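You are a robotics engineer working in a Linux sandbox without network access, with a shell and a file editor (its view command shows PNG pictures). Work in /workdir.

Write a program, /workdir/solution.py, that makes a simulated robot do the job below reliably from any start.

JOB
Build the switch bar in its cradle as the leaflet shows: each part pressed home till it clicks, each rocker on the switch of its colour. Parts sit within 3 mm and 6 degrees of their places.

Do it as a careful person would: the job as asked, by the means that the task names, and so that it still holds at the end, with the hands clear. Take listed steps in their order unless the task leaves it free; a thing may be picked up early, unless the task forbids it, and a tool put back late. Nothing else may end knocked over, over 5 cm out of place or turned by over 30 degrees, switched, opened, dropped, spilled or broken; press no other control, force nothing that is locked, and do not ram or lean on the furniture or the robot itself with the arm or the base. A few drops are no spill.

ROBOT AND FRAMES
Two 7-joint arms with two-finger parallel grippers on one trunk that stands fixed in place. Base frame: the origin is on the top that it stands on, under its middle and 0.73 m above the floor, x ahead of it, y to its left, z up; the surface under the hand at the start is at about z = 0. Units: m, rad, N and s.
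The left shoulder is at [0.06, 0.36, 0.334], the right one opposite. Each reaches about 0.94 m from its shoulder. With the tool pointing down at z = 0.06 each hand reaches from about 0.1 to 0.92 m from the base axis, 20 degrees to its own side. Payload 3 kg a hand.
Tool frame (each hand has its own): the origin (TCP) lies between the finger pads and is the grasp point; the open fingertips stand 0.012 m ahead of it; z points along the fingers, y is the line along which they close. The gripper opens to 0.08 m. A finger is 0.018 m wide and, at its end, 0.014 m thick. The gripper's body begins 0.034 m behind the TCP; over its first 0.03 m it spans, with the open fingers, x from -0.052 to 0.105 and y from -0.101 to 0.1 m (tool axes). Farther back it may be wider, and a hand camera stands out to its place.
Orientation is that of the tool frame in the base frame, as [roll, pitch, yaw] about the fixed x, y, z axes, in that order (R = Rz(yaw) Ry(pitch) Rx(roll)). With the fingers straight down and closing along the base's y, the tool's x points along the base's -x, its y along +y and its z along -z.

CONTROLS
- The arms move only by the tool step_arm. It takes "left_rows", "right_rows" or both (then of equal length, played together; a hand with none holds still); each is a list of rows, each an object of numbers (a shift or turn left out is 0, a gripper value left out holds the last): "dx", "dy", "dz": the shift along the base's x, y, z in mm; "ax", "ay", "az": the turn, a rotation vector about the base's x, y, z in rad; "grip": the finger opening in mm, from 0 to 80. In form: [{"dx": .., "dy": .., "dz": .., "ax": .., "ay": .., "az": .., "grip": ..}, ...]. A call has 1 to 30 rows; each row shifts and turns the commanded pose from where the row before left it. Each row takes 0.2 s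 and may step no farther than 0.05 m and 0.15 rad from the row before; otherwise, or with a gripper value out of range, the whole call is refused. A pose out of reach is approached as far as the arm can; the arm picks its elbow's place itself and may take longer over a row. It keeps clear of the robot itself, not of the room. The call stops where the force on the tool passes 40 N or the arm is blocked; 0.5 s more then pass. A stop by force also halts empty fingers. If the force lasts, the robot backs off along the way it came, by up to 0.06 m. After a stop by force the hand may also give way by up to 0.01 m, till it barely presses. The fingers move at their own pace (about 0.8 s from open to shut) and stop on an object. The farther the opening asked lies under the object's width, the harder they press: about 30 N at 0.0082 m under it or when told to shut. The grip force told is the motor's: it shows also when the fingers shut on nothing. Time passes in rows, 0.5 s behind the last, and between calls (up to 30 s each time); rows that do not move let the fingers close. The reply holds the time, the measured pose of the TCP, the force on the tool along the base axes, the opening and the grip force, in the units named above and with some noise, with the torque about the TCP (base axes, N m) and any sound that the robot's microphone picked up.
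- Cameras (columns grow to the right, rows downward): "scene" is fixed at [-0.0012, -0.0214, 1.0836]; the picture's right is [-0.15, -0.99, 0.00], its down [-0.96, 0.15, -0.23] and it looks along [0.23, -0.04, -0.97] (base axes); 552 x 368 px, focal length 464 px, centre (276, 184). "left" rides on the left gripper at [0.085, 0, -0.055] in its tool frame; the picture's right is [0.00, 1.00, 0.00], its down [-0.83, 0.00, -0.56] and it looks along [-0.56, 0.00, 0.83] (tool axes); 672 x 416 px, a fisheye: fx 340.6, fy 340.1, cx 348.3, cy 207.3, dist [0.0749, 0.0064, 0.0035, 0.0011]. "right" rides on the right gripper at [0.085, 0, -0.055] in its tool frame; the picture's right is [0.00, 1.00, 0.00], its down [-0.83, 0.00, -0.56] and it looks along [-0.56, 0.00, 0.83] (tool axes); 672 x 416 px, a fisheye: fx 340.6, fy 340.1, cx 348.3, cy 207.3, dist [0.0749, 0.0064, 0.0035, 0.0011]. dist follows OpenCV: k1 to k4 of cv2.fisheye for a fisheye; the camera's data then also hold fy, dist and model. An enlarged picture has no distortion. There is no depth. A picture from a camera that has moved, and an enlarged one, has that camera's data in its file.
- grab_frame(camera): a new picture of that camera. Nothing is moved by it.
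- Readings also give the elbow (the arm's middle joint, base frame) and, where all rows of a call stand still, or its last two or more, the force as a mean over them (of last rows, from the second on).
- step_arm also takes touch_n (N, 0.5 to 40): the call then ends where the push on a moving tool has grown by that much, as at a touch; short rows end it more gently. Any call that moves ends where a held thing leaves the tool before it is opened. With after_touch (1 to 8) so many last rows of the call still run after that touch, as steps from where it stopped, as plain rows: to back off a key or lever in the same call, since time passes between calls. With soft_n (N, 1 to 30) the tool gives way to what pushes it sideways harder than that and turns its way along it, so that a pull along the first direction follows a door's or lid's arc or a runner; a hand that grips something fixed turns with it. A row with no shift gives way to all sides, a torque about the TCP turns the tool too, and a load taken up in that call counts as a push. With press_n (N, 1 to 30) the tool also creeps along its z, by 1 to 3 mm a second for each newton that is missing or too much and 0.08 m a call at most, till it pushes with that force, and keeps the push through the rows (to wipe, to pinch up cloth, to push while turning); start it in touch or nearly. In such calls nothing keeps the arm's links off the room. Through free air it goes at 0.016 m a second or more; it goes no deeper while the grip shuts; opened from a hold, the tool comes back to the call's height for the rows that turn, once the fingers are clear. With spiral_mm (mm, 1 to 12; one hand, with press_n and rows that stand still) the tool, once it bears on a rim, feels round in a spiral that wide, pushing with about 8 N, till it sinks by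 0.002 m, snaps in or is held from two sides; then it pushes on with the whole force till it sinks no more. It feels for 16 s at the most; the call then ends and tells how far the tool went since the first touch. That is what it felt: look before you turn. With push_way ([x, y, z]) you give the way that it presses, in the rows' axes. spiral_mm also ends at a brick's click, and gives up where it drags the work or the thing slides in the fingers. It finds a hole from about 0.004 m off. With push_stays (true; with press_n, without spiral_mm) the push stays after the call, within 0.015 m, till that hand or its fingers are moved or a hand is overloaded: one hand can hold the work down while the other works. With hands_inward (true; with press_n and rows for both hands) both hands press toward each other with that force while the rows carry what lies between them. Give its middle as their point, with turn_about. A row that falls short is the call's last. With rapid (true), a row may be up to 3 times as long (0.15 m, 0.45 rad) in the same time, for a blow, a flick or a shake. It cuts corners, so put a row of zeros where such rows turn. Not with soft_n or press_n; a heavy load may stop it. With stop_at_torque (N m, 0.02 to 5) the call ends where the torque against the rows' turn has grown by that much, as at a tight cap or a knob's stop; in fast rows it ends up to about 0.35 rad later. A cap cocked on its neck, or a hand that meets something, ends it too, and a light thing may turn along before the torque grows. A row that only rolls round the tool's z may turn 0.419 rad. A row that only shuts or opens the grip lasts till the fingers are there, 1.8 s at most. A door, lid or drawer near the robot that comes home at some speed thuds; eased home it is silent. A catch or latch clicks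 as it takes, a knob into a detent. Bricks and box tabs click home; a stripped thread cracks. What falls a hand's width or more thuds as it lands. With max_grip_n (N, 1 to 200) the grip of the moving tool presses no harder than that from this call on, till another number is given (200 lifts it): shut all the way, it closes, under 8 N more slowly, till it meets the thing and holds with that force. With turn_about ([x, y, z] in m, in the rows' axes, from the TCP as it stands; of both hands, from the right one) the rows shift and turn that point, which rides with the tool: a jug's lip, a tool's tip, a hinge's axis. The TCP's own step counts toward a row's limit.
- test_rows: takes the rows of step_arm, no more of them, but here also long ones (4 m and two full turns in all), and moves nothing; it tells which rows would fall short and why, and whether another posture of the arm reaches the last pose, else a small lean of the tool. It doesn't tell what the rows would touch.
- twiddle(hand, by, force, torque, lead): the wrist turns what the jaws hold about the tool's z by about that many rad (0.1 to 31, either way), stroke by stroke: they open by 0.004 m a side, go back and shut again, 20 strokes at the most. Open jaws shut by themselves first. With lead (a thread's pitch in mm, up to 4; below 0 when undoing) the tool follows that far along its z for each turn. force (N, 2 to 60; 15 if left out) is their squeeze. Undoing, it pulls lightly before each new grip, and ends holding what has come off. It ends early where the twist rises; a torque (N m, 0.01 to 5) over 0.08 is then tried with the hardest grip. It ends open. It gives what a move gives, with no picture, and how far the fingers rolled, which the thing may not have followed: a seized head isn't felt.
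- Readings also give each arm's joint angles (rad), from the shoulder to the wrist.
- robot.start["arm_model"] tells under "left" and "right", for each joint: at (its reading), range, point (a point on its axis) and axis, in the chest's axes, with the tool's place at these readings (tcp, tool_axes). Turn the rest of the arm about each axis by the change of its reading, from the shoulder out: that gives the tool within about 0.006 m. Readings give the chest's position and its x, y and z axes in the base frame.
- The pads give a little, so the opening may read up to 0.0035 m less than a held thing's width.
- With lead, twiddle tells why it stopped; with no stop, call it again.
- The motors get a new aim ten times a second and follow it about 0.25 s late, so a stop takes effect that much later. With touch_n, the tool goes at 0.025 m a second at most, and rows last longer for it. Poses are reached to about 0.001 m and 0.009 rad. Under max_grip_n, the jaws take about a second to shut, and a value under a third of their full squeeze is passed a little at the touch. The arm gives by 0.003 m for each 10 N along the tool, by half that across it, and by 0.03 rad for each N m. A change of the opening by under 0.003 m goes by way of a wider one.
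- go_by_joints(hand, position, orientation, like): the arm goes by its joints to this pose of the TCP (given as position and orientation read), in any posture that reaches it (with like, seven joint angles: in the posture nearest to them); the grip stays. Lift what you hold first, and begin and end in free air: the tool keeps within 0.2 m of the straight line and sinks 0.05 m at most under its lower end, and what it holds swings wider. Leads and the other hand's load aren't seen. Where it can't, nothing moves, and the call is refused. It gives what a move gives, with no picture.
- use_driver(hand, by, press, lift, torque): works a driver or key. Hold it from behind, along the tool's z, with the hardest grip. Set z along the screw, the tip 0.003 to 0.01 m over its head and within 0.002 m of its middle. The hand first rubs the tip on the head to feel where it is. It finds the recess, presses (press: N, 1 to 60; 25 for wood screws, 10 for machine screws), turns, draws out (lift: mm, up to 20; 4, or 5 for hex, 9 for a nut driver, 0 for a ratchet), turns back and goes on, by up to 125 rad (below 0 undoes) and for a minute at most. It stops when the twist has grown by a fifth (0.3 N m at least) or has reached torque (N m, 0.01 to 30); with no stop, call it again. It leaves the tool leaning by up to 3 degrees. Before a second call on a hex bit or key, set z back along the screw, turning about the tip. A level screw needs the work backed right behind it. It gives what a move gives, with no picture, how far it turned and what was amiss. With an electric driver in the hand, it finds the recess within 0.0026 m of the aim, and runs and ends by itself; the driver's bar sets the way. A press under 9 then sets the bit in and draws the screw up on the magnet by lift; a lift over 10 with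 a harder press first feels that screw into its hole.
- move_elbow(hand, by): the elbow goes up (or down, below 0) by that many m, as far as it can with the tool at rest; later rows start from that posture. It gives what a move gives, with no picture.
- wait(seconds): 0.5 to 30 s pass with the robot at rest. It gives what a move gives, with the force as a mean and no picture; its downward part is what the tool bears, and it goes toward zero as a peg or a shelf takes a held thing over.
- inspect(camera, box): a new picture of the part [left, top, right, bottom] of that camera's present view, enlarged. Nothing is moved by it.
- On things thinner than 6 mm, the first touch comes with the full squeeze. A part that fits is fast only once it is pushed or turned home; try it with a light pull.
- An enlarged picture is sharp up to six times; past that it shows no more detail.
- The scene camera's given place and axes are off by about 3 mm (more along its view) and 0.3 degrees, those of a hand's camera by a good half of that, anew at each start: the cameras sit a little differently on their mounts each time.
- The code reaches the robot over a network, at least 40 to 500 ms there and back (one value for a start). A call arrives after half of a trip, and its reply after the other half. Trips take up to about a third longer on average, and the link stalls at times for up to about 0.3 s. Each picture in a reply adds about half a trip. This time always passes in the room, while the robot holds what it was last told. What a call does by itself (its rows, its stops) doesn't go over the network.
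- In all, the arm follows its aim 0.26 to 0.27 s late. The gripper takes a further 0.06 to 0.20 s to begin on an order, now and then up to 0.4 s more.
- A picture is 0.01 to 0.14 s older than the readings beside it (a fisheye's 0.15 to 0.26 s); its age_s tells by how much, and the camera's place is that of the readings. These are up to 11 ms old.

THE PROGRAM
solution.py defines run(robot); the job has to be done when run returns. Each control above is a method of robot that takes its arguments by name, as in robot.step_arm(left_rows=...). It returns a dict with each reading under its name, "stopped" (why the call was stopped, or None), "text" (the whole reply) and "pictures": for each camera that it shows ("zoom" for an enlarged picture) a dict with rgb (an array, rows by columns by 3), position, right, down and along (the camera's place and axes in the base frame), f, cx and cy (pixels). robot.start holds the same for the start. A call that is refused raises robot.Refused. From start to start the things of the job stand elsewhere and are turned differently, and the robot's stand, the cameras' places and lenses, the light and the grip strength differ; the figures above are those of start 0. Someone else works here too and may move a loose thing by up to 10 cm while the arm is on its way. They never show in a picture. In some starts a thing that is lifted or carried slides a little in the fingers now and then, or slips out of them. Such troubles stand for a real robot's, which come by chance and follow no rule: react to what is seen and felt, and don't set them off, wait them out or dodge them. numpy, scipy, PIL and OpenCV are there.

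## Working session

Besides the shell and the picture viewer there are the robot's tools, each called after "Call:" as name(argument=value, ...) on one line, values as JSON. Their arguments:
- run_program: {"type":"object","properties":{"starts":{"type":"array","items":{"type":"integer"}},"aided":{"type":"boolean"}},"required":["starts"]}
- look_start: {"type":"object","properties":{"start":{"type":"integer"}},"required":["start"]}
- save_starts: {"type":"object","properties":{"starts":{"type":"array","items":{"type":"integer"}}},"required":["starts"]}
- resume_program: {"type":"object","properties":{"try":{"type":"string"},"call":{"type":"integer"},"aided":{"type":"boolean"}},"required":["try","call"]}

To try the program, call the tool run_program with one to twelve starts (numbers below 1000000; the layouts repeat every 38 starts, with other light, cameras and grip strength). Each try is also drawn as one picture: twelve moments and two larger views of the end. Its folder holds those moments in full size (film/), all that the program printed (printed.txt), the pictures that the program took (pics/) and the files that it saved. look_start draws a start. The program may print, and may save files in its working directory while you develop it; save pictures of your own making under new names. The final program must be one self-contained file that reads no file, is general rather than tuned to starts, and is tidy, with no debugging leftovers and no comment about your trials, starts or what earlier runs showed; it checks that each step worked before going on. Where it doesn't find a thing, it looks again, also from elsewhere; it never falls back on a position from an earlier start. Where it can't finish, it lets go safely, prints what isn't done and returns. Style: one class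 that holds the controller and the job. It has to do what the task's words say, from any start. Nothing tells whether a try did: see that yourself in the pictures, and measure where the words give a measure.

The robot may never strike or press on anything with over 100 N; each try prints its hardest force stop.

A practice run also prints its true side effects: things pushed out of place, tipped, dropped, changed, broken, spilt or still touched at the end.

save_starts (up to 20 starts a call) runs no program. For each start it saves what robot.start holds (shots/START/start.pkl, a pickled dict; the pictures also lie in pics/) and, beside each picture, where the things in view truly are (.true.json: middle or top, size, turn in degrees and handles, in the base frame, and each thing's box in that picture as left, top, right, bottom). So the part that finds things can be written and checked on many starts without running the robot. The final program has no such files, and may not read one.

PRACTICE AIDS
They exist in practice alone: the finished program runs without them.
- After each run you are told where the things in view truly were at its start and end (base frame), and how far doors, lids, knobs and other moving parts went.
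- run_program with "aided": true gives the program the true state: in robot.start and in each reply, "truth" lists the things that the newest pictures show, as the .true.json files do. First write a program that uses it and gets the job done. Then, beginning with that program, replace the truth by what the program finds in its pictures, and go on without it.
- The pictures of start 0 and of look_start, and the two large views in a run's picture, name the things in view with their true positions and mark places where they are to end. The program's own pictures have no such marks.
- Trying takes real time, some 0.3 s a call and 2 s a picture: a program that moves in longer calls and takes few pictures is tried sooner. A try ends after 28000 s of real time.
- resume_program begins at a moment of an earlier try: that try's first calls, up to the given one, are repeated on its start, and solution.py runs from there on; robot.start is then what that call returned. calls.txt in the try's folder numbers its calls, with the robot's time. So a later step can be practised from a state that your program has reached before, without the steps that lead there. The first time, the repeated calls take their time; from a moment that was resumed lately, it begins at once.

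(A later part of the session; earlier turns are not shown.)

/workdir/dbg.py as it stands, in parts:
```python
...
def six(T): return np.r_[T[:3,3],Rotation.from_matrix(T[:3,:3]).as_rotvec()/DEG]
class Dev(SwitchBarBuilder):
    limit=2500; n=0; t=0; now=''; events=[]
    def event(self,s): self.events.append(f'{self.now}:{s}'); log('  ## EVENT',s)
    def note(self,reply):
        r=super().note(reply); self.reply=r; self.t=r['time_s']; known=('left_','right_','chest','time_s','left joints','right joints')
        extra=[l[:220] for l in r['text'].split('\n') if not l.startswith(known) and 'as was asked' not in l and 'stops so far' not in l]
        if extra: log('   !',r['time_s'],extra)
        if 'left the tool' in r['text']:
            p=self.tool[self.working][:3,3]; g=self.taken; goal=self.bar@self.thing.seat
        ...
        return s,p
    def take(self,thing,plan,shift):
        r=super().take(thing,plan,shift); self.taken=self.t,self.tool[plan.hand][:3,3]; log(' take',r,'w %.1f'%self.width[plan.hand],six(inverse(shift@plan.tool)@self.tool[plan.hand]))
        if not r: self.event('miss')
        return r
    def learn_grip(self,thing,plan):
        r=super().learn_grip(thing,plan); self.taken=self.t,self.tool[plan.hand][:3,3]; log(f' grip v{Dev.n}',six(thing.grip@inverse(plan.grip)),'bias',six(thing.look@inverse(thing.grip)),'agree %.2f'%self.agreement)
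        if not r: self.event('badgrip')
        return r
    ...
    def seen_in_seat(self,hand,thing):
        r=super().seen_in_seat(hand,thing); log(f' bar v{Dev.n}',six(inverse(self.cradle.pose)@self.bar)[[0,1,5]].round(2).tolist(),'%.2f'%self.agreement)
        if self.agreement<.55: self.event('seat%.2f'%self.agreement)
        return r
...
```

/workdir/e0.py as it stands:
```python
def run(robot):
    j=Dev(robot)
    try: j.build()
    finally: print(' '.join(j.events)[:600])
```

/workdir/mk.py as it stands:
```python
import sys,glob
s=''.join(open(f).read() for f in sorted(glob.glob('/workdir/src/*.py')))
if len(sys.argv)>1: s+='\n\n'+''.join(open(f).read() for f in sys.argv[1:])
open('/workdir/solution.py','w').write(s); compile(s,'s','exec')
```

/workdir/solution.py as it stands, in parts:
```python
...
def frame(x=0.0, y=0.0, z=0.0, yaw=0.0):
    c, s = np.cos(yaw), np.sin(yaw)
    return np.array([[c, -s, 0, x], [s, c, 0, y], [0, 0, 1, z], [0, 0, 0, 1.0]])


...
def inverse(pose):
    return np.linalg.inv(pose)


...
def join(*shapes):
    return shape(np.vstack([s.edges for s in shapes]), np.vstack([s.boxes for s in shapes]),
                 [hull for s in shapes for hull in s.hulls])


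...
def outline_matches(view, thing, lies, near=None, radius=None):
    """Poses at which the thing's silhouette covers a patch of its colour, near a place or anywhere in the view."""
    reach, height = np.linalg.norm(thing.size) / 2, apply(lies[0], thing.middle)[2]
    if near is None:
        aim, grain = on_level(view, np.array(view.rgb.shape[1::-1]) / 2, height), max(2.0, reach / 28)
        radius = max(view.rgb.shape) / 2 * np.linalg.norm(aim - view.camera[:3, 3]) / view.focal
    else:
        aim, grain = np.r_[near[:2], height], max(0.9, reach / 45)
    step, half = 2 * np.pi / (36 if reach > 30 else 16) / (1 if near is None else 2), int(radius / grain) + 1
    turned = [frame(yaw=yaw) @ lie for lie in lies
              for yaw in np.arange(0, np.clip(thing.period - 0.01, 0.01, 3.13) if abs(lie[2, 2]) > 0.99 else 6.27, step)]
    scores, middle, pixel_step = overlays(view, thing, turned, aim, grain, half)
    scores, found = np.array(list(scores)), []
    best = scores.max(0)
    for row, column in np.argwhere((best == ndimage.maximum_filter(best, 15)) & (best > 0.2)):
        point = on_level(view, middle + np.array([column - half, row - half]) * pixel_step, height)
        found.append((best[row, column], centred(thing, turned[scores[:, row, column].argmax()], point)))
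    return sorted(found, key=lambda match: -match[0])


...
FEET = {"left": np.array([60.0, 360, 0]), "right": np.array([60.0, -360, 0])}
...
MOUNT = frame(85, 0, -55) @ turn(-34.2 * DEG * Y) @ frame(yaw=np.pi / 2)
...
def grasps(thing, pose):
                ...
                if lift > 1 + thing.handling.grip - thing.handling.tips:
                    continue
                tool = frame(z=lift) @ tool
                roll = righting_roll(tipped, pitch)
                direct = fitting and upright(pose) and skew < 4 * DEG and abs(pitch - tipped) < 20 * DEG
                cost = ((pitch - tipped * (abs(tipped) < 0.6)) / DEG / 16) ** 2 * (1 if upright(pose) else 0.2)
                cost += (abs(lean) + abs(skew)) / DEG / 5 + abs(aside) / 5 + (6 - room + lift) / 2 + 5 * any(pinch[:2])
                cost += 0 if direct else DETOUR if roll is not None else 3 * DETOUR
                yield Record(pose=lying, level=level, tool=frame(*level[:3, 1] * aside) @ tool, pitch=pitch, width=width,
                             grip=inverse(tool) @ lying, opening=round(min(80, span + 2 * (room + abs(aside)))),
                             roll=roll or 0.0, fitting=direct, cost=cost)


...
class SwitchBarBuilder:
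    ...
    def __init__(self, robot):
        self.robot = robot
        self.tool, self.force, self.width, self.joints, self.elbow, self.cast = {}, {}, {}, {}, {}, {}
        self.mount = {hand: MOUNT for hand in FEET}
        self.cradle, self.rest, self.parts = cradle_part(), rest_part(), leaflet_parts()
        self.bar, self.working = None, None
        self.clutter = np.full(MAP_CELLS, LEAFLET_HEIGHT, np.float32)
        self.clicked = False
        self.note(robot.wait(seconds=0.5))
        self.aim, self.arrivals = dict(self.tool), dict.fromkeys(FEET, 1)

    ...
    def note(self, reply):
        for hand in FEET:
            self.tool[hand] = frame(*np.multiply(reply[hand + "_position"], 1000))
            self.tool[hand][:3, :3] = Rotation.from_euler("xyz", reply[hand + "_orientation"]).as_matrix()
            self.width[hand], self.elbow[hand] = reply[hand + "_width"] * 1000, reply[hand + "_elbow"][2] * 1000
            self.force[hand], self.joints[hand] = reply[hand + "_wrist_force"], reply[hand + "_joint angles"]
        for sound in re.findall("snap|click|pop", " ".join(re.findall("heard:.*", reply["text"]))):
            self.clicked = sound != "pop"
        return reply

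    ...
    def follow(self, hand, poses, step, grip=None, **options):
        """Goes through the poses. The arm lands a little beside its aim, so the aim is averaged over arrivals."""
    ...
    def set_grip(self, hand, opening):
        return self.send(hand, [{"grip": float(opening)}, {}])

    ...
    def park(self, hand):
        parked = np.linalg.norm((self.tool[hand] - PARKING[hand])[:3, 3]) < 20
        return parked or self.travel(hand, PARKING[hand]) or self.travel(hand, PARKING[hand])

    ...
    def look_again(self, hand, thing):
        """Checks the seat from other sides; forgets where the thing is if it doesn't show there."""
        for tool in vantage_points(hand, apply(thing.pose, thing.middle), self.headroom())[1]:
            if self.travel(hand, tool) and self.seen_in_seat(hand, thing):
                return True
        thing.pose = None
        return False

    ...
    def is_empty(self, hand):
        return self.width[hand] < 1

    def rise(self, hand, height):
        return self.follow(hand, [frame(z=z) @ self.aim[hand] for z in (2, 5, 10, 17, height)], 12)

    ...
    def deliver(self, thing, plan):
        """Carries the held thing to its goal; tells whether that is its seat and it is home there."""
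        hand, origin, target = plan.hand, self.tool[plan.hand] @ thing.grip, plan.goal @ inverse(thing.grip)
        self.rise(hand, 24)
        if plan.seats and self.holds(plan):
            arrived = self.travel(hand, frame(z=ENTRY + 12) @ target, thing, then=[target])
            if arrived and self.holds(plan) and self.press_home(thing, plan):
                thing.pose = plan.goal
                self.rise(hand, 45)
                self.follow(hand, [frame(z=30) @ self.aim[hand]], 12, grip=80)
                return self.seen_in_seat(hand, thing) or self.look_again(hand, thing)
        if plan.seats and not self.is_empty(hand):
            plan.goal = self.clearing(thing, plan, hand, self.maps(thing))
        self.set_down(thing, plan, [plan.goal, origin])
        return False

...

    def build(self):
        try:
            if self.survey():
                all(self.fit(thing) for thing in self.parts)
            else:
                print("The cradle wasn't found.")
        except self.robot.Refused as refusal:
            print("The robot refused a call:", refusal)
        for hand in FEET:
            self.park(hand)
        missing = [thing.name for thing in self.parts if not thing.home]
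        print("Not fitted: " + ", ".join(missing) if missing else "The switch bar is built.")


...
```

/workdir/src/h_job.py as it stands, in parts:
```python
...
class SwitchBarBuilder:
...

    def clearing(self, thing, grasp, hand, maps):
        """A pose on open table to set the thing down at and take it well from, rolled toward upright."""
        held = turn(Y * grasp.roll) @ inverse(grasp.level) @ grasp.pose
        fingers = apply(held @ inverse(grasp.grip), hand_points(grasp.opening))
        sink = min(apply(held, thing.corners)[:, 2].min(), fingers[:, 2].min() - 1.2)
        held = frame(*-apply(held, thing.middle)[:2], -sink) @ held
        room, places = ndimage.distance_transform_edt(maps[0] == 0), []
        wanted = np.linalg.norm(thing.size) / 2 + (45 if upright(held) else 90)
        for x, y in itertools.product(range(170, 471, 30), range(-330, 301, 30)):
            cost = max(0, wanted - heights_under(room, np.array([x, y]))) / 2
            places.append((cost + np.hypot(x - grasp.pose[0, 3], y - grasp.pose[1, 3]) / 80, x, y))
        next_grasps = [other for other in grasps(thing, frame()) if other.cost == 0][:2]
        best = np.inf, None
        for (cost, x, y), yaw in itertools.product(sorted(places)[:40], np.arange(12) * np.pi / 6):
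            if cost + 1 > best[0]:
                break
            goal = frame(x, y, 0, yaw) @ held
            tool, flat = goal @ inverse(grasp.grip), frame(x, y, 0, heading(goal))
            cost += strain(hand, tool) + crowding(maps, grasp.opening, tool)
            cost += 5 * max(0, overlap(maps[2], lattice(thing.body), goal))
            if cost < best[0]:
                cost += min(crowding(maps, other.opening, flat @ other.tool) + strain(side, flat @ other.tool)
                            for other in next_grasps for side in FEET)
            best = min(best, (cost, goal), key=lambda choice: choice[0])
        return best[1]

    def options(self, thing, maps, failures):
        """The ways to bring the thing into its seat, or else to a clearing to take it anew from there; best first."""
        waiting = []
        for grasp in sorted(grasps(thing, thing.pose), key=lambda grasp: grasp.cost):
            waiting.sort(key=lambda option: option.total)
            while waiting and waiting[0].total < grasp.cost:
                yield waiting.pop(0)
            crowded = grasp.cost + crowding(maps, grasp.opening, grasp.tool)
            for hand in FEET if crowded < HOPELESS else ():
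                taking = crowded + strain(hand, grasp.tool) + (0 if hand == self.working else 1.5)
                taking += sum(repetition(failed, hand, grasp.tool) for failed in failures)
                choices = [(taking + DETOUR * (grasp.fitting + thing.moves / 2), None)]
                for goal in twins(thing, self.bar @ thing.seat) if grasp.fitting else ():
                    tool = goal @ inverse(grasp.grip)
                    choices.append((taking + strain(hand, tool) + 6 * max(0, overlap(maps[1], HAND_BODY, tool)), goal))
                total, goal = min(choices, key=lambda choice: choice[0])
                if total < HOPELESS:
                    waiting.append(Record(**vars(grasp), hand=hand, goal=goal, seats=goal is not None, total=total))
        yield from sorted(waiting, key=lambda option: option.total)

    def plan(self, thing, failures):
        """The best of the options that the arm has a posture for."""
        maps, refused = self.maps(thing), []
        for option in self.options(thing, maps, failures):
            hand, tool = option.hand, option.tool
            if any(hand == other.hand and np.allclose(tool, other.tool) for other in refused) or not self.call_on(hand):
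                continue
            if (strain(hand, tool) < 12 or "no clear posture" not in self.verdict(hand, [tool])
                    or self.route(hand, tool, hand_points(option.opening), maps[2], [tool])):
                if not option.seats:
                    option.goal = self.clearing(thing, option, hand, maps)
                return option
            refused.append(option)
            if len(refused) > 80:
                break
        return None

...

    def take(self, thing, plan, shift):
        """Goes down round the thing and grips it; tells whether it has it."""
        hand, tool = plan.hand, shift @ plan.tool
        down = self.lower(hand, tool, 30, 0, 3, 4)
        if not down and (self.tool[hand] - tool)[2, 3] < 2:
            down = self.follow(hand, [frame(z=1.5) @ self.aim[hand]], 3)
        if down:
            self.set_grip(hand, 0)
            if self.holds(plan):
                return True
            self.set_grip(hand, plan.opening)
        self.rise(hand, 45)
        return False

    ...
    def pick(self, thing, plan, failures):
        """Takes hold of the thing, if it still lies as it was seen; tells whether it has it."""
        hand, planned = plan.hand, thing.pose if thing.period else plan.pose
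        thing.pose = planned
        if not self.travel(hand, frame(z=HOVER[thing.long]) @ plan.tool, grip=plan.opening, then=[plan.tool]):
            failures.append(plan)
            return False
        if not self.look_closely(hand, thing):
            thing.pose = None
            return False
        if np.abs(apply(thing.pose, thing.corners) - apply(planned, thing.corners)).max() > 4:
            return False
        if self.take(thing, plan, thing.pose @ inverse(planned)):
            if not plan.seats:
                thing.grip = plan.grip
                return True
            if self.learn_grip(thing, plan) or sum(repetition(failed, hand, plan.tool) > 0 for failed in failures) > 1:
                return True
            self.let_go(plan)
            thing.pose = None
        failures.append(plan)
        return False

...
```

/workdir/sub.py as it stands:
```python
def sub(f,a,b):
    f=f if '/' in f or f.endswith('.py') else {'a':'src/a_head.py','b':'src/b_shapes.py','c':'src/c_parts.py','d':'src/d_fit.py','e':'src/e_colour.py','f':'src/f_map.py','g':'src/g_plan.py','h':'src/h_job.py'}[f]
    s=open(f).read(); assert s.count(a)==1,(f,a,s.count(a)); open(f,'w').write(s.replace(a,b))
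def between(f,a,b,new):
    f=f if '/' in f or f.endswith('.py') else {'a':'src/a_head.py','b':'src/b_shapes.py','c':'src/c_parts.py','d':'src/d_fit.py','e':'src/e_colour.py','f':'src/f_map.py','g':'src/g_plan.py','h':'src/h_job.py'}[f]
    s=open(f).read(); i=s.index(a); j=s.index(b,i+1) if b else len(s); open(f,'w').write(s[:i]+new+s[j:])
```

```bash
cd /workdir; python - <<'E'
from sub import *
sub('e','''    turned = [frame(yaw=yaw) @ lie for lie in lies
              for yaw in np.arange(0, np.clip(thing.period - 0.01, 0.01, 3.13) if abs(lie[2, 2]) > 0.99 else 6.27, step)]
''','''    period = np.clip(thing.period - 0.01, 0.01, 3.13)
    turned = [frame(yaw=yaw) @ lie for lie in lies
              for yaw in np.arange(0, period if abs(lie[2, 2]) > 0.99 else 6.27, step)]
''')
sub('g','''                yield Record(pose=lying, level=level, tool=frame(*level[:3, 1] * aside) @ tool, pitch=pitch, width=width,
                             grip=inverse(tool) @ lying, opening=round(min(80, span + 2 * (room + abs(aside)))),
                             roll=roll or 0.0, fitting=direct, cost=cost)
''','''                yield Record(pose=lying, level=level, tool=frame(*level[:3, 1] * aside) @ tool, pitch=pitch,
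                             grip=inverse(tool) @ lying, opening=round(min(80, span + 2 * (room + abs(aside)))),
                             width=width, roll=roll or 0.0, fitting=direct, cost=cost)
''')
sub('h','''        self.tool, self.force, self.width, self.joints, self.elbow, self.cast = {}, {}, {}, {}, {}, {}
        self.mount = {hand: MOUNT for hand in FEET}
''','''        self.tool, self.force, self.width, self.squeeze, self.joints, self.elbow = {}, {}, {}, {}, {}, {}
        self.mount, self.cast = dict.fromkeys(FEET, MOUNT), {}
''')
sub('h','''            self.force[hand], self.joints[hand] = reply[hand + "_wrist_force"], reply[hand + "_joint angles"]
''','''            self.force[hand], self.squeeze[hand] = reply[hand + "_wrist_force"], reply[hand + "_finger_force"]
            self.joints[hand] = reply[hand + "_joint angles"]
''')
sub('h','''                return self.seen_in_seat(hand, thing) or self.look_again(hand, thing)
''','''                return self.clicked and (self.seen_in_seat(hand, thing) or self.look_again(hand, thing))
''')
sub('h','''    def build(self):
''','''    def unload(self, hand):
        """Lowers what the hand may still hold till it rests on something, and lets it go."""
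        if self.squeeze[hand] > 5 and not self.is_empty(hand):
            self.follow(hand, [frame(z=-self.aim[hand][2, 3]) @ self.aim[hand]], 3, touch_n=3)
            self.set_grip(hand, min(80, self.width[hand] + 8))
            self.rise(hand, 45)

    def build(self):
''')
sub('h','''        for hand in FEET:
            self.park(hand)
        missing''','''        for hand in FEET:
            self.unload(hand)
            self.park(hand)
        missing''')
sub('dbg.py',"class Dev(SwitchBarBuilder):","""AG=[]; _refine=refine
def refine(*a,**k):
    r=_refine(*a,**k); AG.append(r[1]); del AG[:-4]; return r
class Dev(SwitchBarBuilder):""")
sub('dbg.py',"'agree %.2f'%self.agreement)","'agree %.2f'%AG[-3])")
sub('dbg.py',"r=super().seen_in_seat(hand,thing); ","r=super().seen_in_seat(hand,thing); self.agreement=AG[-1]; ")
E
python mk.py; awk 'length>120{print FILENAME": "FNR": "length}' solution.py; python - <<'E'
import ast,re,collections
s=open('/workdir/solution.py').read(); t=ast.parse(s)
names=set()
for n in ast.walk(t):
    if isinstance(n,(ast.FunctionDef,)): names.add(n.name)
    if isinstance(n,ast.Name) and isinstance(n.ctx,ast.Store): names.add(n.id)
    if isinstance(n,ast.arg): names.add(n.arg)
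    if isinstance(n,ast.keyword) and n.arg: names.add(n.arg)
    if isinstance(n,ast.Attribute) and isinstance(n.ctx,ast.Store): names.add(n.attr)
for n in sorted(names):
    if len(re.findall(r'\b'+n+r'\b',s))<2: print('once:',n)
for f in ast.walk(t):
    if isinstance(f,ast.FunctionDef):
        st={n.id for n in ast.walk(f) if isinstance(n,ast.Name) and isinstance(n.ctx,ast.Store)}|{a.arg for a in f.args.args}
        ld={n.id for n in ast.walk(f) if isinstance(n,ast.Name) and isinstance(n.ctx,ast.Load)}
        if st-ld-{'_'}: print(f.name,st-ld-{'_'})
E
python mk.py dbg.py e0.py; df -h /workdir | tail -1; du -sh runs
```

```text
once: __init__
once: borderValue
once: divide
once: f_scale
once: flags
once: invalid
once: loss
once: maxsize
once: mode
once: orientation
once: position
once: seconds
once: spiral_mm
clearing {'self'}
take {'thing'}
/dev/vda        252G  5.2G   76G   7% /
3.6G	runs
```

```bash
cd /workdir; python - <<'E'
from sub import *
s=open('src/h_job.py').read()
i=s.index("    def clearing(self"); j=s.index("    def options(self")
body=s[i:j]; s=s[:i]+s[j:]
s=s.replace("self.clearing(","clearing(").replace("def take(self, thing, plan, shift):","def take(self, plan, shift):").replace("self.take(thing, plan, ","self.take(plan, ")
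s=s.replace('"""Goes down round the thing and grips it; tells whether it has it."""','"""Goes down to the planned grasp, shifted, and grips; tells whether it has the thing."""')
open('src/h_job.py','w').write(s)
body=''.join(l[4:] if l.strip() else l for l in body.splitlines(True)).replace("clearing(self, ","clearing(").rstrip()+"\n"
open('src/g_plan.py','a').write("\n\n"+body)
sub('dbg.py',"def take(self,thing,plan,shift):\n        r=super().take(thing,plan,shift)","def take(self,plan,shift):\n        r=super().take(plan,shift)")
E
tail -32 src/g_plan.py; python mk.py dbg.py e0.py; python -c "import solution" ; rm -f log.txt; grep -n "clearing" solution.py
```

```text
def repetition(failed, hand, tool):
    """How much a grasp is like one that has failed: in its place and the way it closes, or all over."""
    near = np.linalg.norm((tool - failed.tool)[:2, 3]) < 25
    alike = hand == failed.hand and np.linalg.norm(rotation_between(tool, failed.tool)) < 0.2
    return near * (8 * (abs(tool[:3, 1] @ failed.tool[:3, 1]) > 0.95) + 12 * alike)


def clearing(thing, grasp, hand, maps):
    """A pose on open table to set the thing down at and take it well from, rolled toward upright."""
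    held = turn(Y * grasp.roll) @ inverse(grasp.level) @ grasp.pose
    fingers = apply(held @ inverse(grasp.grip), hand_points(grasp.opening))
    sink = min(apply(held, thing.corners)[:, 2].min(), fingers[:, 2].min() - 1.2)
    held = frame(*-apply(held, thing.middle)[:2], -sink) @ held
    room, places = ndimage.distance_transform_edt(maps[0] == 0), []
    wanted = np.linalg.norm(thing.size) / 2 + (45 if upright(held) else 90)
    for x, y in itertools.product(range(170, 471, 30), range(-330, 301, 30)):
        cost = max(0, wanted - heights_under(room, np.array([x, y]))) / 2
        places.append((cost + np.hypot(x - grasp.pose[0, 3], y - grasp.pose[1, 3]) / 80, x, y))
    next_grasps = [other for other in grasps(thing, frame()) if other.cost == 0][:2]
    best = np.inf, None
    for (cost, x, y), yaw in itertools.product(sorted(places)[:40], np.arange(12) * np.pi / 6):
        if cost + 1 > best[0]:
            break
        goal = frame(x, y, 0, yaw) @ held
        tool, flat = goal @ inverse(grasp.grip), frame(x, y, 0, heading(goal))
        cost += strain(hand, tool) + crowding(maps, grasp.opening, tool)
        cost += 5 * max(0, overlap(maps[2], lattice(thing.body), goal))
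        if cost < best[0]:
            cost += min(crowding(maps, other.opening, flat @ other.tool) + strain(side, flat @ other.tool)
                        for other in next_grasps for side in FEET)
        best = min(best, (cost, goal), key=lambda choice: choice[0])
    return best[1]
986:def clearing(thing, grasp, hand, maps):
1376:        """The ways to bring the thing into its seat, or else to a clearing to take it anew from there; best first."""
1405:                    option.goal = clearing(thing, option, hand, maps)
1547:            plan.goal = clearing(thing, plan, hand, self.maps(thing))
```

```bash
cd /workdir; python mk.py; python -c "import solution"; grep -c "" solution.py; grep -n "truth\|pickle\|open(" solution.py
```

```text
1589
```

Call:
run_program(starts=[76,77,78,79,80,81,82,83,84,85], aided=false)

```text
start 76: the program ran to its end; ended at 640 s after 320 calls; force stops 0; side effects: none; picture: runs/045_start76/film.png
truly, at the start (base frame, m): grey back box middle [0.393, 0.032, 0.013], turned -80.0 degrees; red terminal strip middle [0.371, -0.211, 0.008], turned -70.0 degrees; blue terminal strip middle [0.191, -0.174, 0.008], turned 65.0 degrees; black grid middle [0.487, 0.084, 0.015], turned -90.0 degrees; black pilot module middle [0.224, -0.02, 0.014], turned 85.0 degrees; red switch module middle [0.254, 0.178, 0.013], turned 136.0 degrees; blue switch module middle [0.182, -0.078, 0.013], turned 119.0 degrees; grey dimmer module middle [0.214, 0.031, 0.014], turned 85.0 degrees; white outlet module middle [0.282, 0.128, 0.011], turned -100.0 degrees; white outlet module middle [0.369, 0.184, 0.011], turned -178.0 degrees; white face plate middle [0.488, -0.136, 0.015], turned -90.0 degrees; orange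 lens middle [0.438, -0.274, 0.007], turned 105.0 degrees; red rocker middle [0.189, -0.254, 0.006], turned 51.0 degrees; blue rocker middle [0.4, -0.293, 0.006], turned 4.0 degrees; cream dimmer knob middle [0.247, -0.413, 0.008], turned 60.0 degrees; switch bar leaflet middle [0.636, -0.06, 0.133], turned -90.0 degrees
truly, at the end (base frame, m): grey back box middle [0.295, -0.059, 0.021], turned -90.0 degrees; red terminal strip middle [0.295, -0.019, 0.019], turned -90.0 degrees; blue terminal strip middle [0.295, -0.099, 0.019], turned 90.0 degrees; black grid middle [0.295, -0.059, 0.034], turned -90.0 degrees; black pilot module middle [0.224, -0.02, 0.014], turned 85.0 degrees; red switch module middle [0.254, 0.178, 0.013], turned 136.0 degrees; blue switch module middle [0.29, -0.269, 0.013], turned 180.0 degrees; white outlet module middle [0.282, 0.128, 0.011], turned -100.0 degrees; white outlet module middle [0.369, 0.184, 0.011], turned -178.0 degrees; white face plate middle [0.488, -0.136, 0.015], turned -90.0 degrees; orange lens middle [0.438, -0.274, 0.007], turned 105.0 degrees; red rocker middle [0.189, -0.254, 0.006], turned 51.0 degrees; blue rocker middle [0.4, -0.293, 0.006], turned 4.0 degrees; cream dimmer knob middle [0.247, -0.413, 0.008], turned 60.0 degrees; yellow bulb middle [0.435, 0.56, 0.041], turned -90.0 degrees; wooden lamp base middle [0.305, 0.52, 0.017], turned -90.0 degrees
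Not fitted: pilot, red switch, blue switch, dimmer, first outlet, second outlet, face plate, lens, red rocker, blue rocker, knob

start 77: the program ran to its end; ended at 876 s after 407 calls; force stops 0; side effects: none; picture: runs/045_start77/film.png
truly, at the start (base frame, m): grey back box middle [0.403, -0.006, 0.013], turned -93.0 degrees; red terminal strip middle [0.346, -0.298, 0.008], turned -111.0 degrees; blue terminal strip middle [0.174, -0.267, 0.008], turned 111.0 degrees; black grid middle [0.49, 0.1, 0.015], turned -90.0 degrees; black pilot module middle [0.294, 0.16, 0.014], turned -24.0 degrees; red switch module middle [0.354, 0.23, 0.013], turned 160.0 degrees; blue switch module middle [0.12, 0.195, 0.013], turned -86.0 degrees; grey dimmer module middle [0.203, 0.117, 0.014], turned 115.0 degrees; white outlet module middle [0.428, 0.202, 0.011], turned 88.0 degrees; white outlet module middle [0.377, 0.15, 0.011], turned 123.0 degrees; white face plate middle [0.49, -0.12, 0.015], turned -90.0 degrees; orange lens middle [0.196, -0.16, 0.007], turned -84.0 degrees; red rocker middle [0.367, -0.221, 0.006], turned 169.0 degrees; blue rocker middle [0.121, -0.02, 0.006], turned 90.0 degrees; cream dimmer knob middle [0.196, 0.061, 0.008], turned 82.0 degrees; switch bar leaflet middle [0.645, -0.023, 0.133], turned -91.0 degrees
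truly, at the end (base frame, m): grey back box middle [0.296, -0.01, 0.021], turned -90.0 degrees; red terminal strip middle [0.296, 0.03, 0.019], turned -90.0 degrees; black grid middle [0.296, -0.01, 0.034], turned -90.0 degrees; black pilot module middle [0.296, 0.05, 0.043], turned -90.0 degrees; red switch module middle [0.296, 0.026, 0.042], turned -90.0 degrees; blue switch module middle [0.296, 0.002, 0.042], turned -90.0 degrees; grey dimmer module middle [0.295, -0.022, 0.043], turned 90.0 degrees; white outlet module middle [0.296, -0.046, 0.04], turned 90.0 degrees; white outlet module middle [0.296, -0.07, 0.04], turned 90.0 degrees; white face plate middle [0.296, -0.01, 0.043], turned -90.0 degrees; orange lens middle [0.296, 0.05, 0.057], turned -10.0 degrees; red rocker middle [0.296, 0.026, 0.056], turned -90.0 degrees; blue rocker middle [0.296, 0.002, 0.056], turned -90.0 degrees; cream dimmer knob middle [0.295, -0.022, 0.058], turned -128.0 degrees; yellow bulb middle [0.435, 0.61, 0.041], turned -90.0 degrees; wooden lamp base middle [0.305, 0.57, 0.017], turned -90.0 degrees
The switch bar is built.

start 78: the program ran to its end; ended at 1544 s after 6555 calls; force stops 0; side effects: none; picture: runs/045_start78/film.png
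truly, at the start (base frame, m): grey back box middle [0.39, -0.04, 0.013], turned 101.0 degrees; red terminal strip middle [0.151, -0.143, 0.008], turned 98.0 degrees; blue terminal strip middle [0.468, -0.314, 0.008], turned 105.0 degrees; black grid middle [0.482, 0.113, 0.015], turned -90.0 degrees; black pilot module middle [0.168, -0.066, 0.014], turned 116.0 degrees; red switch module middle [0.177, 0.215, 0.013], turned 122.0 degrees; blue switch module middle [0.153, 0.123, 0.013], turned -72.0 degrees; grey dimmer module middle [0.165, 0.051, 0.014], turned -77.0 degrees; white outlet module middle [0.23, 0.064, 0.011], turned 8.0 degrees; white outlet module middle [0.109, -0.03, 0.011], turned -165.0 degrees; white face plate middle [0.482, -0.107, 0.015], turned -90.0 degrees; orange lens middle [0.306, -0.238, 0.007], turned -131.0 degrees; red rocker middle [0.369, -0.238, 0.006], turned 108.0 degrees; blue rocker middle [0.395, -0.168, 0.006], turned 118.0 degrees; cream dimmer knob middle [0.253, -0.198, 0.008], turned -137.0 degrees; switch bar leaflet middle [0.647, 0.013, 0.133], turned -90.0 degrees
truly, at the end (base frame, m): grey back box middle [0.296, -0.011, 0.021], turned -90.0 degrees; blue terminal strip middle [0.296, -0.051, 0.019], turned 90.0 degrees; black grid middle [0.296, -0.011, 0.034], turned -90.0 degrees; black pilot module middle [0.296, 0.049, 0.043], turned 90.0 degrees; red switch module middle [0.296, 0.025, 0.042], turned 89.0 degrees; blue switch module middle [0.296, 0.001, 0.042], turned -90.0 degrees; grey dimmer module middle [0.296, -0.023, 0.043], turned -90.0 degrees; white outlet module middle [0.296, -0.047, 0.04], turned -90.0 degrees; white outlet module middle [0.296, -0.071, 0.04], turned 90.0 degrees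; white face plate middle [0.296, -0.011, 0.043], turned -90.0 degrees; orange lens middle [0.306, -0.238, 0.007], turned -131.0 degrees; red rocker middle [0.369, -0.238, 0.006], turned 108.0 degrees; blue rocker middle [0.395, -0.168, 0.006], turned 118.0 degrees; cream dimmer knob middle [0.253, -0.198, 0.008], turned -137.0 degrees; frame rest middle [0.482, 0.003, 0.005], turned -90.0 degrees; yellow bulb middle [0.435, 0.61, 0.041], turned -90.0 degrees
Not fitted: lens, red rocker, blue rocker, knob

start 79: the program ran to its end; ended at 634 s after 367 calls; force stops 1, the hardest at 40 N; side effects: none; picture: runs/045_start79/film.png
truly, at the start (base frame, m): grey back box middle [0.386, -0.082, 0.013], turned 94.0 degrees; red terminal strip middle [0.39, -0.378, 0.008], turned -129.0 degrees; blue terminal strip middle [0.402, -0.261, 0.008], turned 32.0 degrees; black grid middle [0.489, 0.016, 0.015], turned -92.0 degrees; red switch module middle [0.268, 0.066, 0.013], turned -62.0 degrees; blue switch module middle [0.304, 0.133, 0.013], turned -163.0 degrees; white outlet module middle [0.544, 0.162, 0.011], turned -109.0 degrees; white outlet module middle [0.351, 0.061, 0.011], turned 112.0 degrees; white face plate middle [0.482, -0.204, 0.015], turned -92.0 degrees; orange lens middle [0.194, -0.209, 0.007], turned 37.0 degrees; red rocker middle [0.169, -0.092, 0.006], turned 54.0 degrees; blue rocker middle [0.158, -0.142, 0.006], turned 126.0 degrees; cream dimmer knob middle [0.332, -0.455, 0.008], turned 128.0 degrees; switch bar leaflet middle [0.64, -0.091, 0.133], turned -89.0 degrees; frame rest middle [0.485, -0.094, 0.005], turned -92.0 degrees; test board leaflet middle [0.636, 0.47, 0.133], turned -90.0 degrees
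truly, at the end (base frame, m): grey back box middle [0.295, -0.111, 0.021], turned -90.0 degrees; blue terminal strip middle [0.295, -0.151, 0.019], turned -90.0 degrees; black grid middle [0.295, -0.111, 0.034], turned -90.0 degrees; black pilot module middle [0.295, -0.051, 0.043], turned 90.0 degrees; red switch module middle [0.295, -0.075, 0.042], turned -90.0 degrees; blue switch module middle [0.295, -0.099, 0.042], turned -90.0 degrees; grey dimmer module middle [0.295, -0.123, 0.043], turned 90.0 degrees; white outlet module middle [0.295, -0.171, 0.04], turned -90.0 degrees; white outlet module middle [0.295, -0.147, 0.04], turned 90.0 degrees; white face plate middle [0.295, -0.111, 0.043], turned -90.0 degrees; orange lens middle [0.295, -0.051, 0.057], turned 82.0 degrees; red rocker middle [0.295, -0.075, 0.056], turned 90.0 degrees; blue rocker middle [0.295, -0.099, 0.056], turned -90.0 degrees; cream dimmer knob middle [0.295, -0.123, 0.058], turned -156.0 degrees; yellow bulb middle [0.435, 0.51, 0.041], turned -90.0 degrees; bulb stand middle [0.435, 0.57, 0.01], turned -90.0 degrees
The switch bar is built.

start 80: the program ran to its end; ended at 759 s after 373 calls; force stops 0; side effects: none; picture: runs/045_start80/film.png
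truly, at the start (base frame, m): grey back box middle [0.394, -0.08, 0.013], turned 95.0 degrees; red terminal strip middle [0.125, -0.215, 0.008], turned -65.0 degrees; blue terminal strip middle [0.417, -0.237, 0.008], turned -46.0 degrees; black grid middle [0.49, 0.1, 0.015], turned -90.0 degrees; black pilot module middle [0.206, 0.113, 0.014], turned -35.0 degrees; red switch module middle [0.261, 0.206, 0.013], turned 96.0 degrees; blue switch module middle [0.119, 0.155, 0.013], turned 28.0 degrees; grey dimmer module middle [0.317, 0.235, 0.014], turned -4.0 degrees; white outlet module middle [0.391, 0.226, 0.011], turned -7.0 degrees; white outlet module middle [0.21, -0.176, 0.011], turned -51.0 degrees; white face plate middle [0.49, -0.12, 0.015], turned -90.0 degrees; red rocker middle [0.329, -0.183, 0.006], turned -20.0 degrees; blue rocker middle [0.331, -0.261, 0.006], turned -30.0 degrees; cream dimmer knob middle [0.194, -0.257, 0.008], turned -25.0 degrees; switch bar leaflet middle [0.636, -0.01, 0.133], turned -90.0 degrees; frame rest middle [0.49, -0.01, 0.005], turned -90.0 degrees
truly, at the end (base frame, m): grey back box middle [0.294, -0.01, 0.021], turned -90.0 degrees; black grid middle [0.294, -0.01, 0.034], turned -90.0 degrees; black pilot module middle [0.295, 0.05, 0.043], turned -90.0 degrees; red switch module middle [0.295, 0.026, 0.042], turned 90.0 degrees; blue switch module middle [0.295, 0.002, 0.042], turned -91.0 degrees; grey dimmer module middle [0.295, -0.022, 0.043], turned -90.0 degrees; white outlet module middle [0.295, -0.045, 0.04], turned -90.0 degrees; white outlet module middle [0.295, -0.07, 0.04], turned -90.0 degrees; white face plate middle [0.294, -0.01, 0.043], turned -90.0 degrees; orange lens middle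 [0.295, 0.05, 0.057], turned 63.0 degrees; red rocker middle [0.295, 0.026, 0.056], turned 90.0 degrees; blue rocker middle [0.295, 0.003, 0.056], turned -90.0 degrees; cream dimmer knob middle [0.295, -0.022, 0.058], turned 35.0 degrees; yellow bulb middle [0.435, 0.61, 0.041], turned -90.0 degrees; wooden lamp base middle [0.305, 0.57, 0.017], turned -90.0 degrees; nightlight middle [0.267, -0.63, 0.01], turned -93.0 degrees
The switch bar is built.

start 81: the program ran to its end; ended at 657 s after 356 calls; force stops 0; side effects: none; picture: runs/045_start81/film.png
truly, at the start (base frame, m): grey back box middle [0.405, -0.052, 0.013], turned 98.0 degrees; red terminal strip middle [0.279, -0.318, 0.008], turned 9.0 degrees; blue terminal strip middle [0.306, -0.194, 0.008], turned -116.0 degrees; black grid middle [0.492, 0.085, 0.015], turned -90.0 degrees; black pilot module middle [0.252, 0.241, 0.014], turned 136.0 degrees; red switch module middle [0.33, 0.157, 0.013], turned 154.0 degrees; blue switch module middle [0.447, 0.224, 0.013], turned -108.0 degrees; grey dimmer module middle [0.384, 0.075, 0.014], turned 22.0 degrees; white outlet module middle [0.505, 0.238, 0.011], turned 118.0 degrees; white outlet module middle [0.201, 0.146, 0.011], turned -19.0 degrees; white face plate middle [0.493, -0.135, 0.015], turned -90.0 degrees; orange lens middle [0.221, -0.274, 0.007], turned 169.0 degrees; red rocker middle [0.342, -0.272, 0.006], turned 37.0 degrees; blue rocker middle [0.433, -0.254, 0.006], turned 169.0 degrees; switch bar leaflet middle [0.641, -0.008, 0.133], turned -91.0 degrees; brass lamp shell middle [0.405, 0.295, 0.013], turned -90.0 degrees
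truly, at the end (base frame, m): grey back box middle [0.295, -0.01, 0.021], turned -90.0 degrees; blue terminal strip middle [0.295, -0.05, 0.019], turned -90.0 degrees; black grid middle [0.295, -0.01, 0.034], turned -90.0 degrees; black pilot module middle [0.295, 0.05, 0.043], turned 90.0 degrees; red switch module middle [0.295, 0.026, 0.042], turned 90.0 degrees; blue switch module middle [0.295, 0.003, 0.042], turned -90.0 degrees; grey dimmer module middle [0.295, -0.022, 0.043], turned -90.0 degrees; white outlet module middle [0.295, -0.07, 0.04], turned 90.0 degrees; white outlet module middle [0.296, -0.045, 0.04], turned -90.0 degrees; white face plate middle [0.295, -0.01, 0.043], turned -90.0 degrees; orange lens middle [0.295, 0.05, 0.057], turned -130.0 degrees; red rocker middle [0.295, 0.026, 0.056], turned 90.0 degrees; blue rocker middle [0.295, 0.003, 0.056], turned 91.0 degrees; cream dimmer knob middle [0.295, -0.022, 0.058], turned 176.0 degrees; yellow bulb middle [0.435, 0.61, 0.041], turned -90.0 degrees; wooden lamp base middle [0.305, 0.57, 0.017], turned -90.0 degrees
The switch bar is built.

start 82: the program ran to its end; ended at 727 s after 361 calls; force stops 0; side effects: none; picture: runs/045_start82/film.png
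truly, at the start (base frame, m): grey back box middle [0.386, -0.064, 0.013], turned -90.0 degrees; red terminal strip middle [0.366, -0.291, 0.008], turned 46.0 degrees; blue terminal strip middle [0.218, -0.013, 0.008], turned -106.0 degrees; black grid middle [0.486, 0.062, 0.015], turned -89.0 degrees; black pilot module middle [0.311, 0.11, 0.014], turned -160.0 degrees; red switch module middle [0.214, -0.111, 0.013], turned 26.0 degrees; blue switch module middle [0.198, 0.083, 0.013], turned 141.0 degrees; grey dimmer module middle [0.07, 0.106, 0.014], turned 119.0 degrees; white outlet module middle [0.463, 0.259, 0.011], turned -85.0 degrees; white outlet module middle [0.314, 0.17, 0.011], turned -154.0 degrees; white face plate middle [0.492, -0.157, 0.015], turned -89.0 degrees; orange lens middle [0.437, -0.342, 0.007], turned 76.0 degrees; red rocker middle [0.148, -0.018, 0.006], turned -7.0 degrees; blue rocker middle [0.144, -0.118, 0.006], turned 29.0 degrees; cream dimmer knob middle [0.39, -0.187, 0.008], turned 71.0 degrees; switch bar leaflet middle [0.65, -0.07, 0.133], turned -90.0 degrees
truly, at the end (base frame, m): grey back box middle [0.294, -0.059, 0.021], turned -90.0 degrees; red terminal strip middle [0.294, -0.019, 0.019], turned 90.0 degrees; blue terminal strip middle [0.294, -0.099, 0.019], turned 90.0 degrees; black grid middle [0.294, -0.059, 0.034], turned -90.0 degrees; black pilot module middle [0.295, 0.001, 0.043], turned 90.0 degrees; red switch module middle [0.294, -0.023, 0.042], turned 90.0 degrees; blue switch module middle [0.294, -0.047, 0.042], turned -90.0 degrees; grey dimmer module middle [0.294, -0.071, 0.043], turned 90.0 degrees; white outlet module middle [0.294, -0.096, 0.04], turned -90.0 degrees;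 white outlet module middle [0.294, -0.119, 0.04], turned -90.0 degrees; white face plate middle [0.294, -0.059, 0.043], turned -90.0 degrees; orange lens middle [0.295, 0.0, 0.057], turned -15.0 degrees; red rocker middle [0.294, -0.023, 0.056], turned -90.0 degrees; blue rocker middle [0.294, -0.047, 0.056], turned 90.0 degrees; cream dimmer knob middle [0.294, -0.072, 0.058], turned 40.0 degrees; yellow bulb middle [0.435, 0.56, 0.041], turned -90.0 degrees
The switch bar is built.

start 83: the program ran to its end; ended at 665 s after 351 calls; force stops 0; side effects: none; picture: runs/045_start83/film.png
truly, at the start (base frame, m): grey back box middle [0.163, -0.06, 0.013], turned -174.0 degrees; red terminal strip middle [0.251, -0.185, 0.008], turned -20.0 degrees; blue terminal strip middle [0.372, 0.074, 0.008], turned 101.0 degrees; black grid middle [0.49, 0.1, 0.015], turned -90.0 degrees; black pilot module middle [0.116, 0.083, 0.014], turned 0.0 degrees; red switch module middle [0.42, 0.18, 0.013], turned 59.0 degrees; blue switch module middle [0.216, 0.007, 0.013], turned 103.0 degrees; grey dimmer module middle [0.348, -0.135, 0.014], turned 8.0 degrees; white outlet module middle [0.469, 0.256, 0.011], turned 32.0 degrees; white outlet module middle [0.193, 0.058, 0.011], turned 173.0 degrees; white face plate middle [0.49, -0.12, 0.015], turned -90.0 degrees; orange lens middle [0.273, -0.273, 0.007], turned -3.0 degrees; red rocker middle [0.336, -0.271, 0.006], turned -60.0 degrees; blue rocker middle [0.408, -0.053, 0.006], turned -28.0 degrees; cream dimmer knob middle [0.42, -0.136, 0.008], turned -29.0 degrees; switch bar leaflet middle [0.643, -0.026, 0.133], turned -89.0 degrees
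truly, at the end (base frame, m): grey back box middle [0.295, -0.01, 0.021], turned -90.0 degrees; red terminal strip middle [0.295, 0.03, 0.019], turned -90.0 degrees; blue terminal strip middle [0.295, -0.05, 0.019], turned 90.0 degrees; black grid middle [0.295, -0.01, 0.034], turned -90.0 degrees; black pilot module middle [0.296, 0.05, 0.043], turned -90.0 degrees; red switch module middle [0.296, 0.026, 0.042], turned 90.0 degrees; blue switch module middle [0.296, 0.002, 0.042], turned 90.0 degrees; grey dimmer module middle [0.296, -0.022, 0.043], turned -90.0 degrees; white outlet module middle [0.296, -0.07, 0.04], turned -90.0 degrees; white outlet module middle [0.296, -0.046, 0.04], turned 90.0 degrees; white face plate middle [0.295, -0.01, 0.043], turned -90.0 degrees; orange lens middle [0.296, 0.05, 0.057], turned 57.0 degrees; red rocker middle [0.296, 0.026, 0.056], turned -90.0 degrees; blue rocker middle [0.296, 0.002, 0.056], turned 90.0 degrees; cream dimmer knob middle [0.296, -0.022, 0.058], turned 1.0 degrees; yellow bulb middle [0.435, 0.61, 0.041], turned -90.0 degrees
The switch bar is built.

start 84: the program ran to its end; ended at 604 s after 350 calls; force stops 0; side effects: none; picture: runs/045_start84/film.png
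truly, at the start (base frame, m): grey back box middle [0.398, 0.001, 0.013], turned -92.0 degrees; red terminal strip middle [0.312, -0.283, 0.008], turned -58.0 degrees; blue terminal strip middle [0.37, -0.365, 0.008], turned 171.0 degrees; black grid middle [0.491, 0.091, 0.015], turned -92.0 degrees; black pilot module middle [0.49, 0.291, 0.014], turned 163.0 degrees; red switch module middle [0.199, -0.022, 0.013], turned 145.0 degrees; blue switch module middle [0.201, -0.082, 0.013], turned 53.0 degrees; grey dimmer module middle [0.203, 0.157, 0.014], turned -172.0 degrees; white outlet module middle [0.387, 0.155, 0.011], turned 91.0 degrees; white outlet module middle [0.14, 0.137, 0.011], turned 2.0 degrees; white face plate middle [0.483, -0.128, 0.015], turned -92.0 degrees; orange lens middle [0.411, -0.136, 0.007], turned 157.0 degrees; red rocker middle [0.391, -0.189, 0.006], turned -129.0 degrees; blue rocker middle [0.304, -0.182, 0.006], turned -90.0 degrees; cream dimmer knob middle [0.145, -0.129, 0.008], turned -39.0 degrees; switch bar leaflet middle [0.639, 0.001, 0.133], turned -91.0 degrees
truly, at the end (base frame, m): grey back box middle [0.294, -0.011, 0.021], turned -90.0 degrees; black grid middle [0.294, -0.011, 0.034], turned -90.0 degrees; black pilot module middle [0.295, 0.049, 0.043], turned 90.0 degrees; red switch module middle [0.295, 0.025, 0.042], turned 90.0 degrees; blue switch module middle [0.295, 0.001, 0.042], turned 90.0 degrees; grey dimmer module middle [0.295, -0.023, 0.043], turned 90.0 degrees; white outlet module middle [0.295, -0.071, 0.04], turned 90.0 degrees; white outlet module middle [0.295, -0.046, 0.04], turned -90.0 degrees; white face plate middle [0.294, -0.011, 0.043], turned -90.0 degrees; orange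 lens middle [0.295, 0.049, 0.057], turned 68.0 degrees; red rocker middle [0.295, 0.025, 0.056], turned -90.0 degrees; blue rocker middle [0.295, 0.001, 0.056], turned -90.0 degrees; cream dimmer knob middle [0.295, -0.023, 0.058], turned 97.0 degrees; yellow bulb middle [0.435, 0.61, 0.041], turned -90.0 degrees; wooden lamp base middle [0.305, 0.57, 0.017], turned -90.0 degrees; nightlight middle [0.267, -0.63, 0.01], turned -93.0 degrees
The switch bar is built.

start 85: the program ran to its end; ended at 678 s after 372 calls; force stops 0; side effects: none; picture: runs/045_start85/film.png
truly, at the start (base frame, m): grey back box middle [0.401, -0.187, 0.013], turned -89.0 degrees; blue terminal strip middle [0.173, -0.199, 0.008], turned 133.0 degrees; black grid middle [0.49, 0.0, 0.015], turned -90.0 degrees; black pilot module middle [0.402, 0.007, 0.014], turned 59.0 degrees; red switch module middle [0.111, 0.006, 0.013], turned -49.0 degrees; blue switch module middle [0.47, 0.123, 0.013], turned 55.0 degrees; grey dimmer module middle [0.464, 0.233, 0.014], turned -155.0 degrees; white outlet module middle [0.387, 0.144, 0.011], turned 54.0 degrees; white outlet module middle [0.393, -0.06, 0.011], turned -42.0 degrees; white face plate middle [0.49, -0.22, 0.015], turned -90.0 degrees; orange lens middle [0.204, -0.34, 0.007], turned 71.0 degrees; red rocker middle [0.329, -0.322, 0.006], turned 139.0 degrees; blue rocker middle [0.191, -0.053, 0.006], turned 100.0 degrees; cream dimmer knob middle [0.473, -0.413, 0.008], turned 85.0 degrees; brass lamp shell middle [0.405, 0.195, 0.013], turned -90.0 degrees; switch bar leaflet middle [0.644, -0.089, 0.133], turned -89.0 degrees
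truly, at the end (base frame, m): grey back box middle [0.295, -0.11, 0.021], turned -90.0 degrees; black grid middle [0.295, -0.11, 0.034], turned -90.0 degrees; black pilot module middle [0.295, -0.05, 0.043], turned 90.0 degrees; red switch module middle [0.295, -0.074, 0.042], turned -90.0 degrees; blue switch module middle [0.295, -0.098, 0.042], turned 90.0 degrees; grey dimmer module middle [0.296, -0.122, 0.043], turned -90.0 degrees; white outlet module middle [0.295, -0.17, 0.04], turned 90.0 degrees; white outlet module middle [0.295, -0.146, 0.04], turned -90.0 degrees; white face plate middle [0.295, -0.11, 0.043], turned -90.0 degrees; orange lens middle [0.295, -0.05, 0.057], turned 146.0 degrees; red rocker middle [0.295, -0.074, 0.056], turned 90.0 degrees; blue rocker middle [0.295, -0.098, 0.056], turned 91.0 degrees; cream dimmer knob middle [0.296, -0.122, 0.058], turned 175.0 degrees; yellow bulb middle [0.435, 0.51, 0.041], turned -90.0 degrees; bulb stand middle [0.435, 0.57, 0.01], turned -90.0 degrees; wooden lamp base middle [0.305, 0.47, 0.017], turned -90.0 degrees
The switch bar is built.
```

```bash
cd /workdir; ls runs/045_start76; wc -l runs/045_start7[689]/calls.txt; cut -c1-170 runs/045_start76/calls.txt | sed -n '130,330p' | awk '{print}' | cut -c1-110 | head -210
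```

```text
calls.txt
film
film.png
pics
printed.txt
solution.py
   320 runs/045_start76/calls.txt
  6554 runs/045_start78/calls.txt
   367 runs/045_start79/calls.txt
  7241 total
130 235.5 s step_arm
131 237.5 s step_arm
132 237.5 s inspect
133 237.8 s test_rows
134 243.0 s step_arm
135 243.1 s inspect
136 246.2 s step_arm
137 249.8 s step_arm
138 251.0 s step_arm
139 251.1 s inspect
140 253.0 s step_arm
141 253.1 s test_rows
142 255.9 s step_arm
143 256.0 s inspect
144 257.4 s step_arm
145 261.3 s step_arm
146 262.7 s step_arm
147 263.9 s step_arm
148 265.4 s step_arm
149 267.6 s step_arm
150 269.0 s step_arm
151 269.1 s inspect
152 269.3 s test_rows
153 275.9 s step_arm
154 276.9 s step_arm
155 278.3 s move_elbow
156 278.5 s test_rows
157 284.6 s step_arm
158 284.7 s inspect
159 286.6 s test_rows
160 292.6 s step_arm
161 292.7 s test_rows
162 297.9 s step_arm
163 298.0 s inspect
164 300.0 s test_rows
165 306.6 s step_arm
166 313.2 s step_arm
167 314.0 s step_arm
168 314.1 s inspect
169 314.3 s test_rows
170 320.1 s step_arm
171 320.2 s inspect
172 320.4 s test_rows
173 323.8 s step_arm
174 323.9 s inspect
175 324.1 s test_rows
176 327.5 s step_arm
177 327.6 s inspect
178 336.0 s test_rows
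179 342.7 s step_arm
180 344.1 s step_arm
181 345.6 s move_elbow
182 345.7 s test_rows
183 349.8 s step_arm
184 349.8 s inspect
185 351.6 s test_rows
186 355.6 s step_arm
187 355.7 s test_rows
188 362.5 s step_arm
189 367.1 s step_arm
190 367.2 s inspect
191 367.4 s test_rows
192 370.8 s step_arm
193 370.9 s inspect
194 371.1 s test_rows
195 376.9 s step_arm
196 376.9 s inspect
197 377.1 s test_rows
198 381.8 s step_arm
199 381.9 s inspect
200 389.8 s test_rows
201 396.5 s step_arm
202 401.1 s step_arm
203 402.9 s move_elbow
204 403.0 s test_rows
205 408.4 s step_arm
206 409.8 s move_elbow
207 410.0 s inspect
208 411.9 s test_rows
209 417.2 s step_arm
210 417.4 s test_rows
211 417.5 s test_rows
212 420.8 s go_by_joints
213 420.9 s test_rows
214 421.0 s test_rows
215 423.9 s go_by_joints
216 424.0 s test_rows
217 425.4 s step_arm
218 425.5 s inspect
219 425.7 s test_rows
220 426.9 s step_arm
221 427.0 s inspect
222 427.2 s test_rows
223 427.3 s test_rows
224 427.4 s test_rows
225 429.8 s step_arm
226 433.8 s go_by_joints
227 433.9 s test_rows
228 437.5 s step_arm
229 437.6 s inspect
230 437.8 s test_rows
231 440.0 s step_arm
232 440.1 s inspect
233 448.0 s test_rows
234 452.6 s step_arm
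235 452.7 s inspect
236 454.6 s step_arm
237 458.2 s step_arm
238 459.6 s step_arm
239 459.7 s inspect
240 461.6 s step_arm
241 461.8 s test_rows
242 463.8 s step_arm
243 463.8 s inspect
244 465.4 s step_arm
245 469.6 s step_arm
246 471.1 s step_arm
247 472.5 s step_arm
248 473.9 s step_arm
249 476.2 s step_arm
250 476.2 s inspect
251 477.6 s step_arm
252 481.3 s step_arm
253 482.7 s step_arm
254 484.1 s step_arm
255 485.5 s step_arm
256 487.7 s step_arm
257 487.8 s inspect
258 489.1 s step_arm
259 493.1 s step_arm
260 494.5 s step_arm
261 495.9 s step_arm
262 497.3 s step_arm
263 499.5 s step_arm
264 500.0 s test_rows
265 505.0 s step_arm
266 506.8 s step_arm
267 509.6 s step_arm
268 510.8 s step_arm
269 513.0 s step_arm
270 513.1 s test_rows
271 519.7 s step_arm
272 523.9 s step_arm
273 525.4 s move_elbow
274 525.5 s test_rows
275 529.6 s step_arm
276 529.6 s inspect
277 532.0 s test_rows
278 536.0 s step_arm
279 536.2 s test_rows
280 543.2 s step_arm
281 547.8 s step_arm
282 547.9 s inspect
283 548.1 s test_rows
284 551.5 s step_arm
285 551.5 s inspect
286 551.8 s test_rows
287 557.6 s step_arm
288 557.7 s inspect
289 557.9 s test_rows
290 562.5 s step_arm
291 562.6 s inspect
292 572.4 s test_rows
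293 579.0 s step_arm
294 583.6 s step_arm
295 585.5 s move_elbow
296 585.6 s test_rows
297 588.8 s step_arm
298 588.9 s inspect
299 590.9 s test_rows
300 593.5 s step_arm
301 593.6 s inspect
302 594.9 s test_rows
303 597.1 s step_arm
304 597.2 s inspect
305 598.6 s test_rows
306 605.2 s step_arm
307 607.8 s step_arm
308 607.8 s inspect
309 608.0 s test_rows
310 612.7 s step_arm
311 612.8 s inspect
312 613.0 s test_rows
313 617.5 s step_arm
314 617.6 s inspect
315 617.8 s test_rows
316 622.4 s step_arm
317 622.5 s inspect
318 632.4 s test_rows
319 638.6 s step_arm
320 640.3 s move_elbow
```

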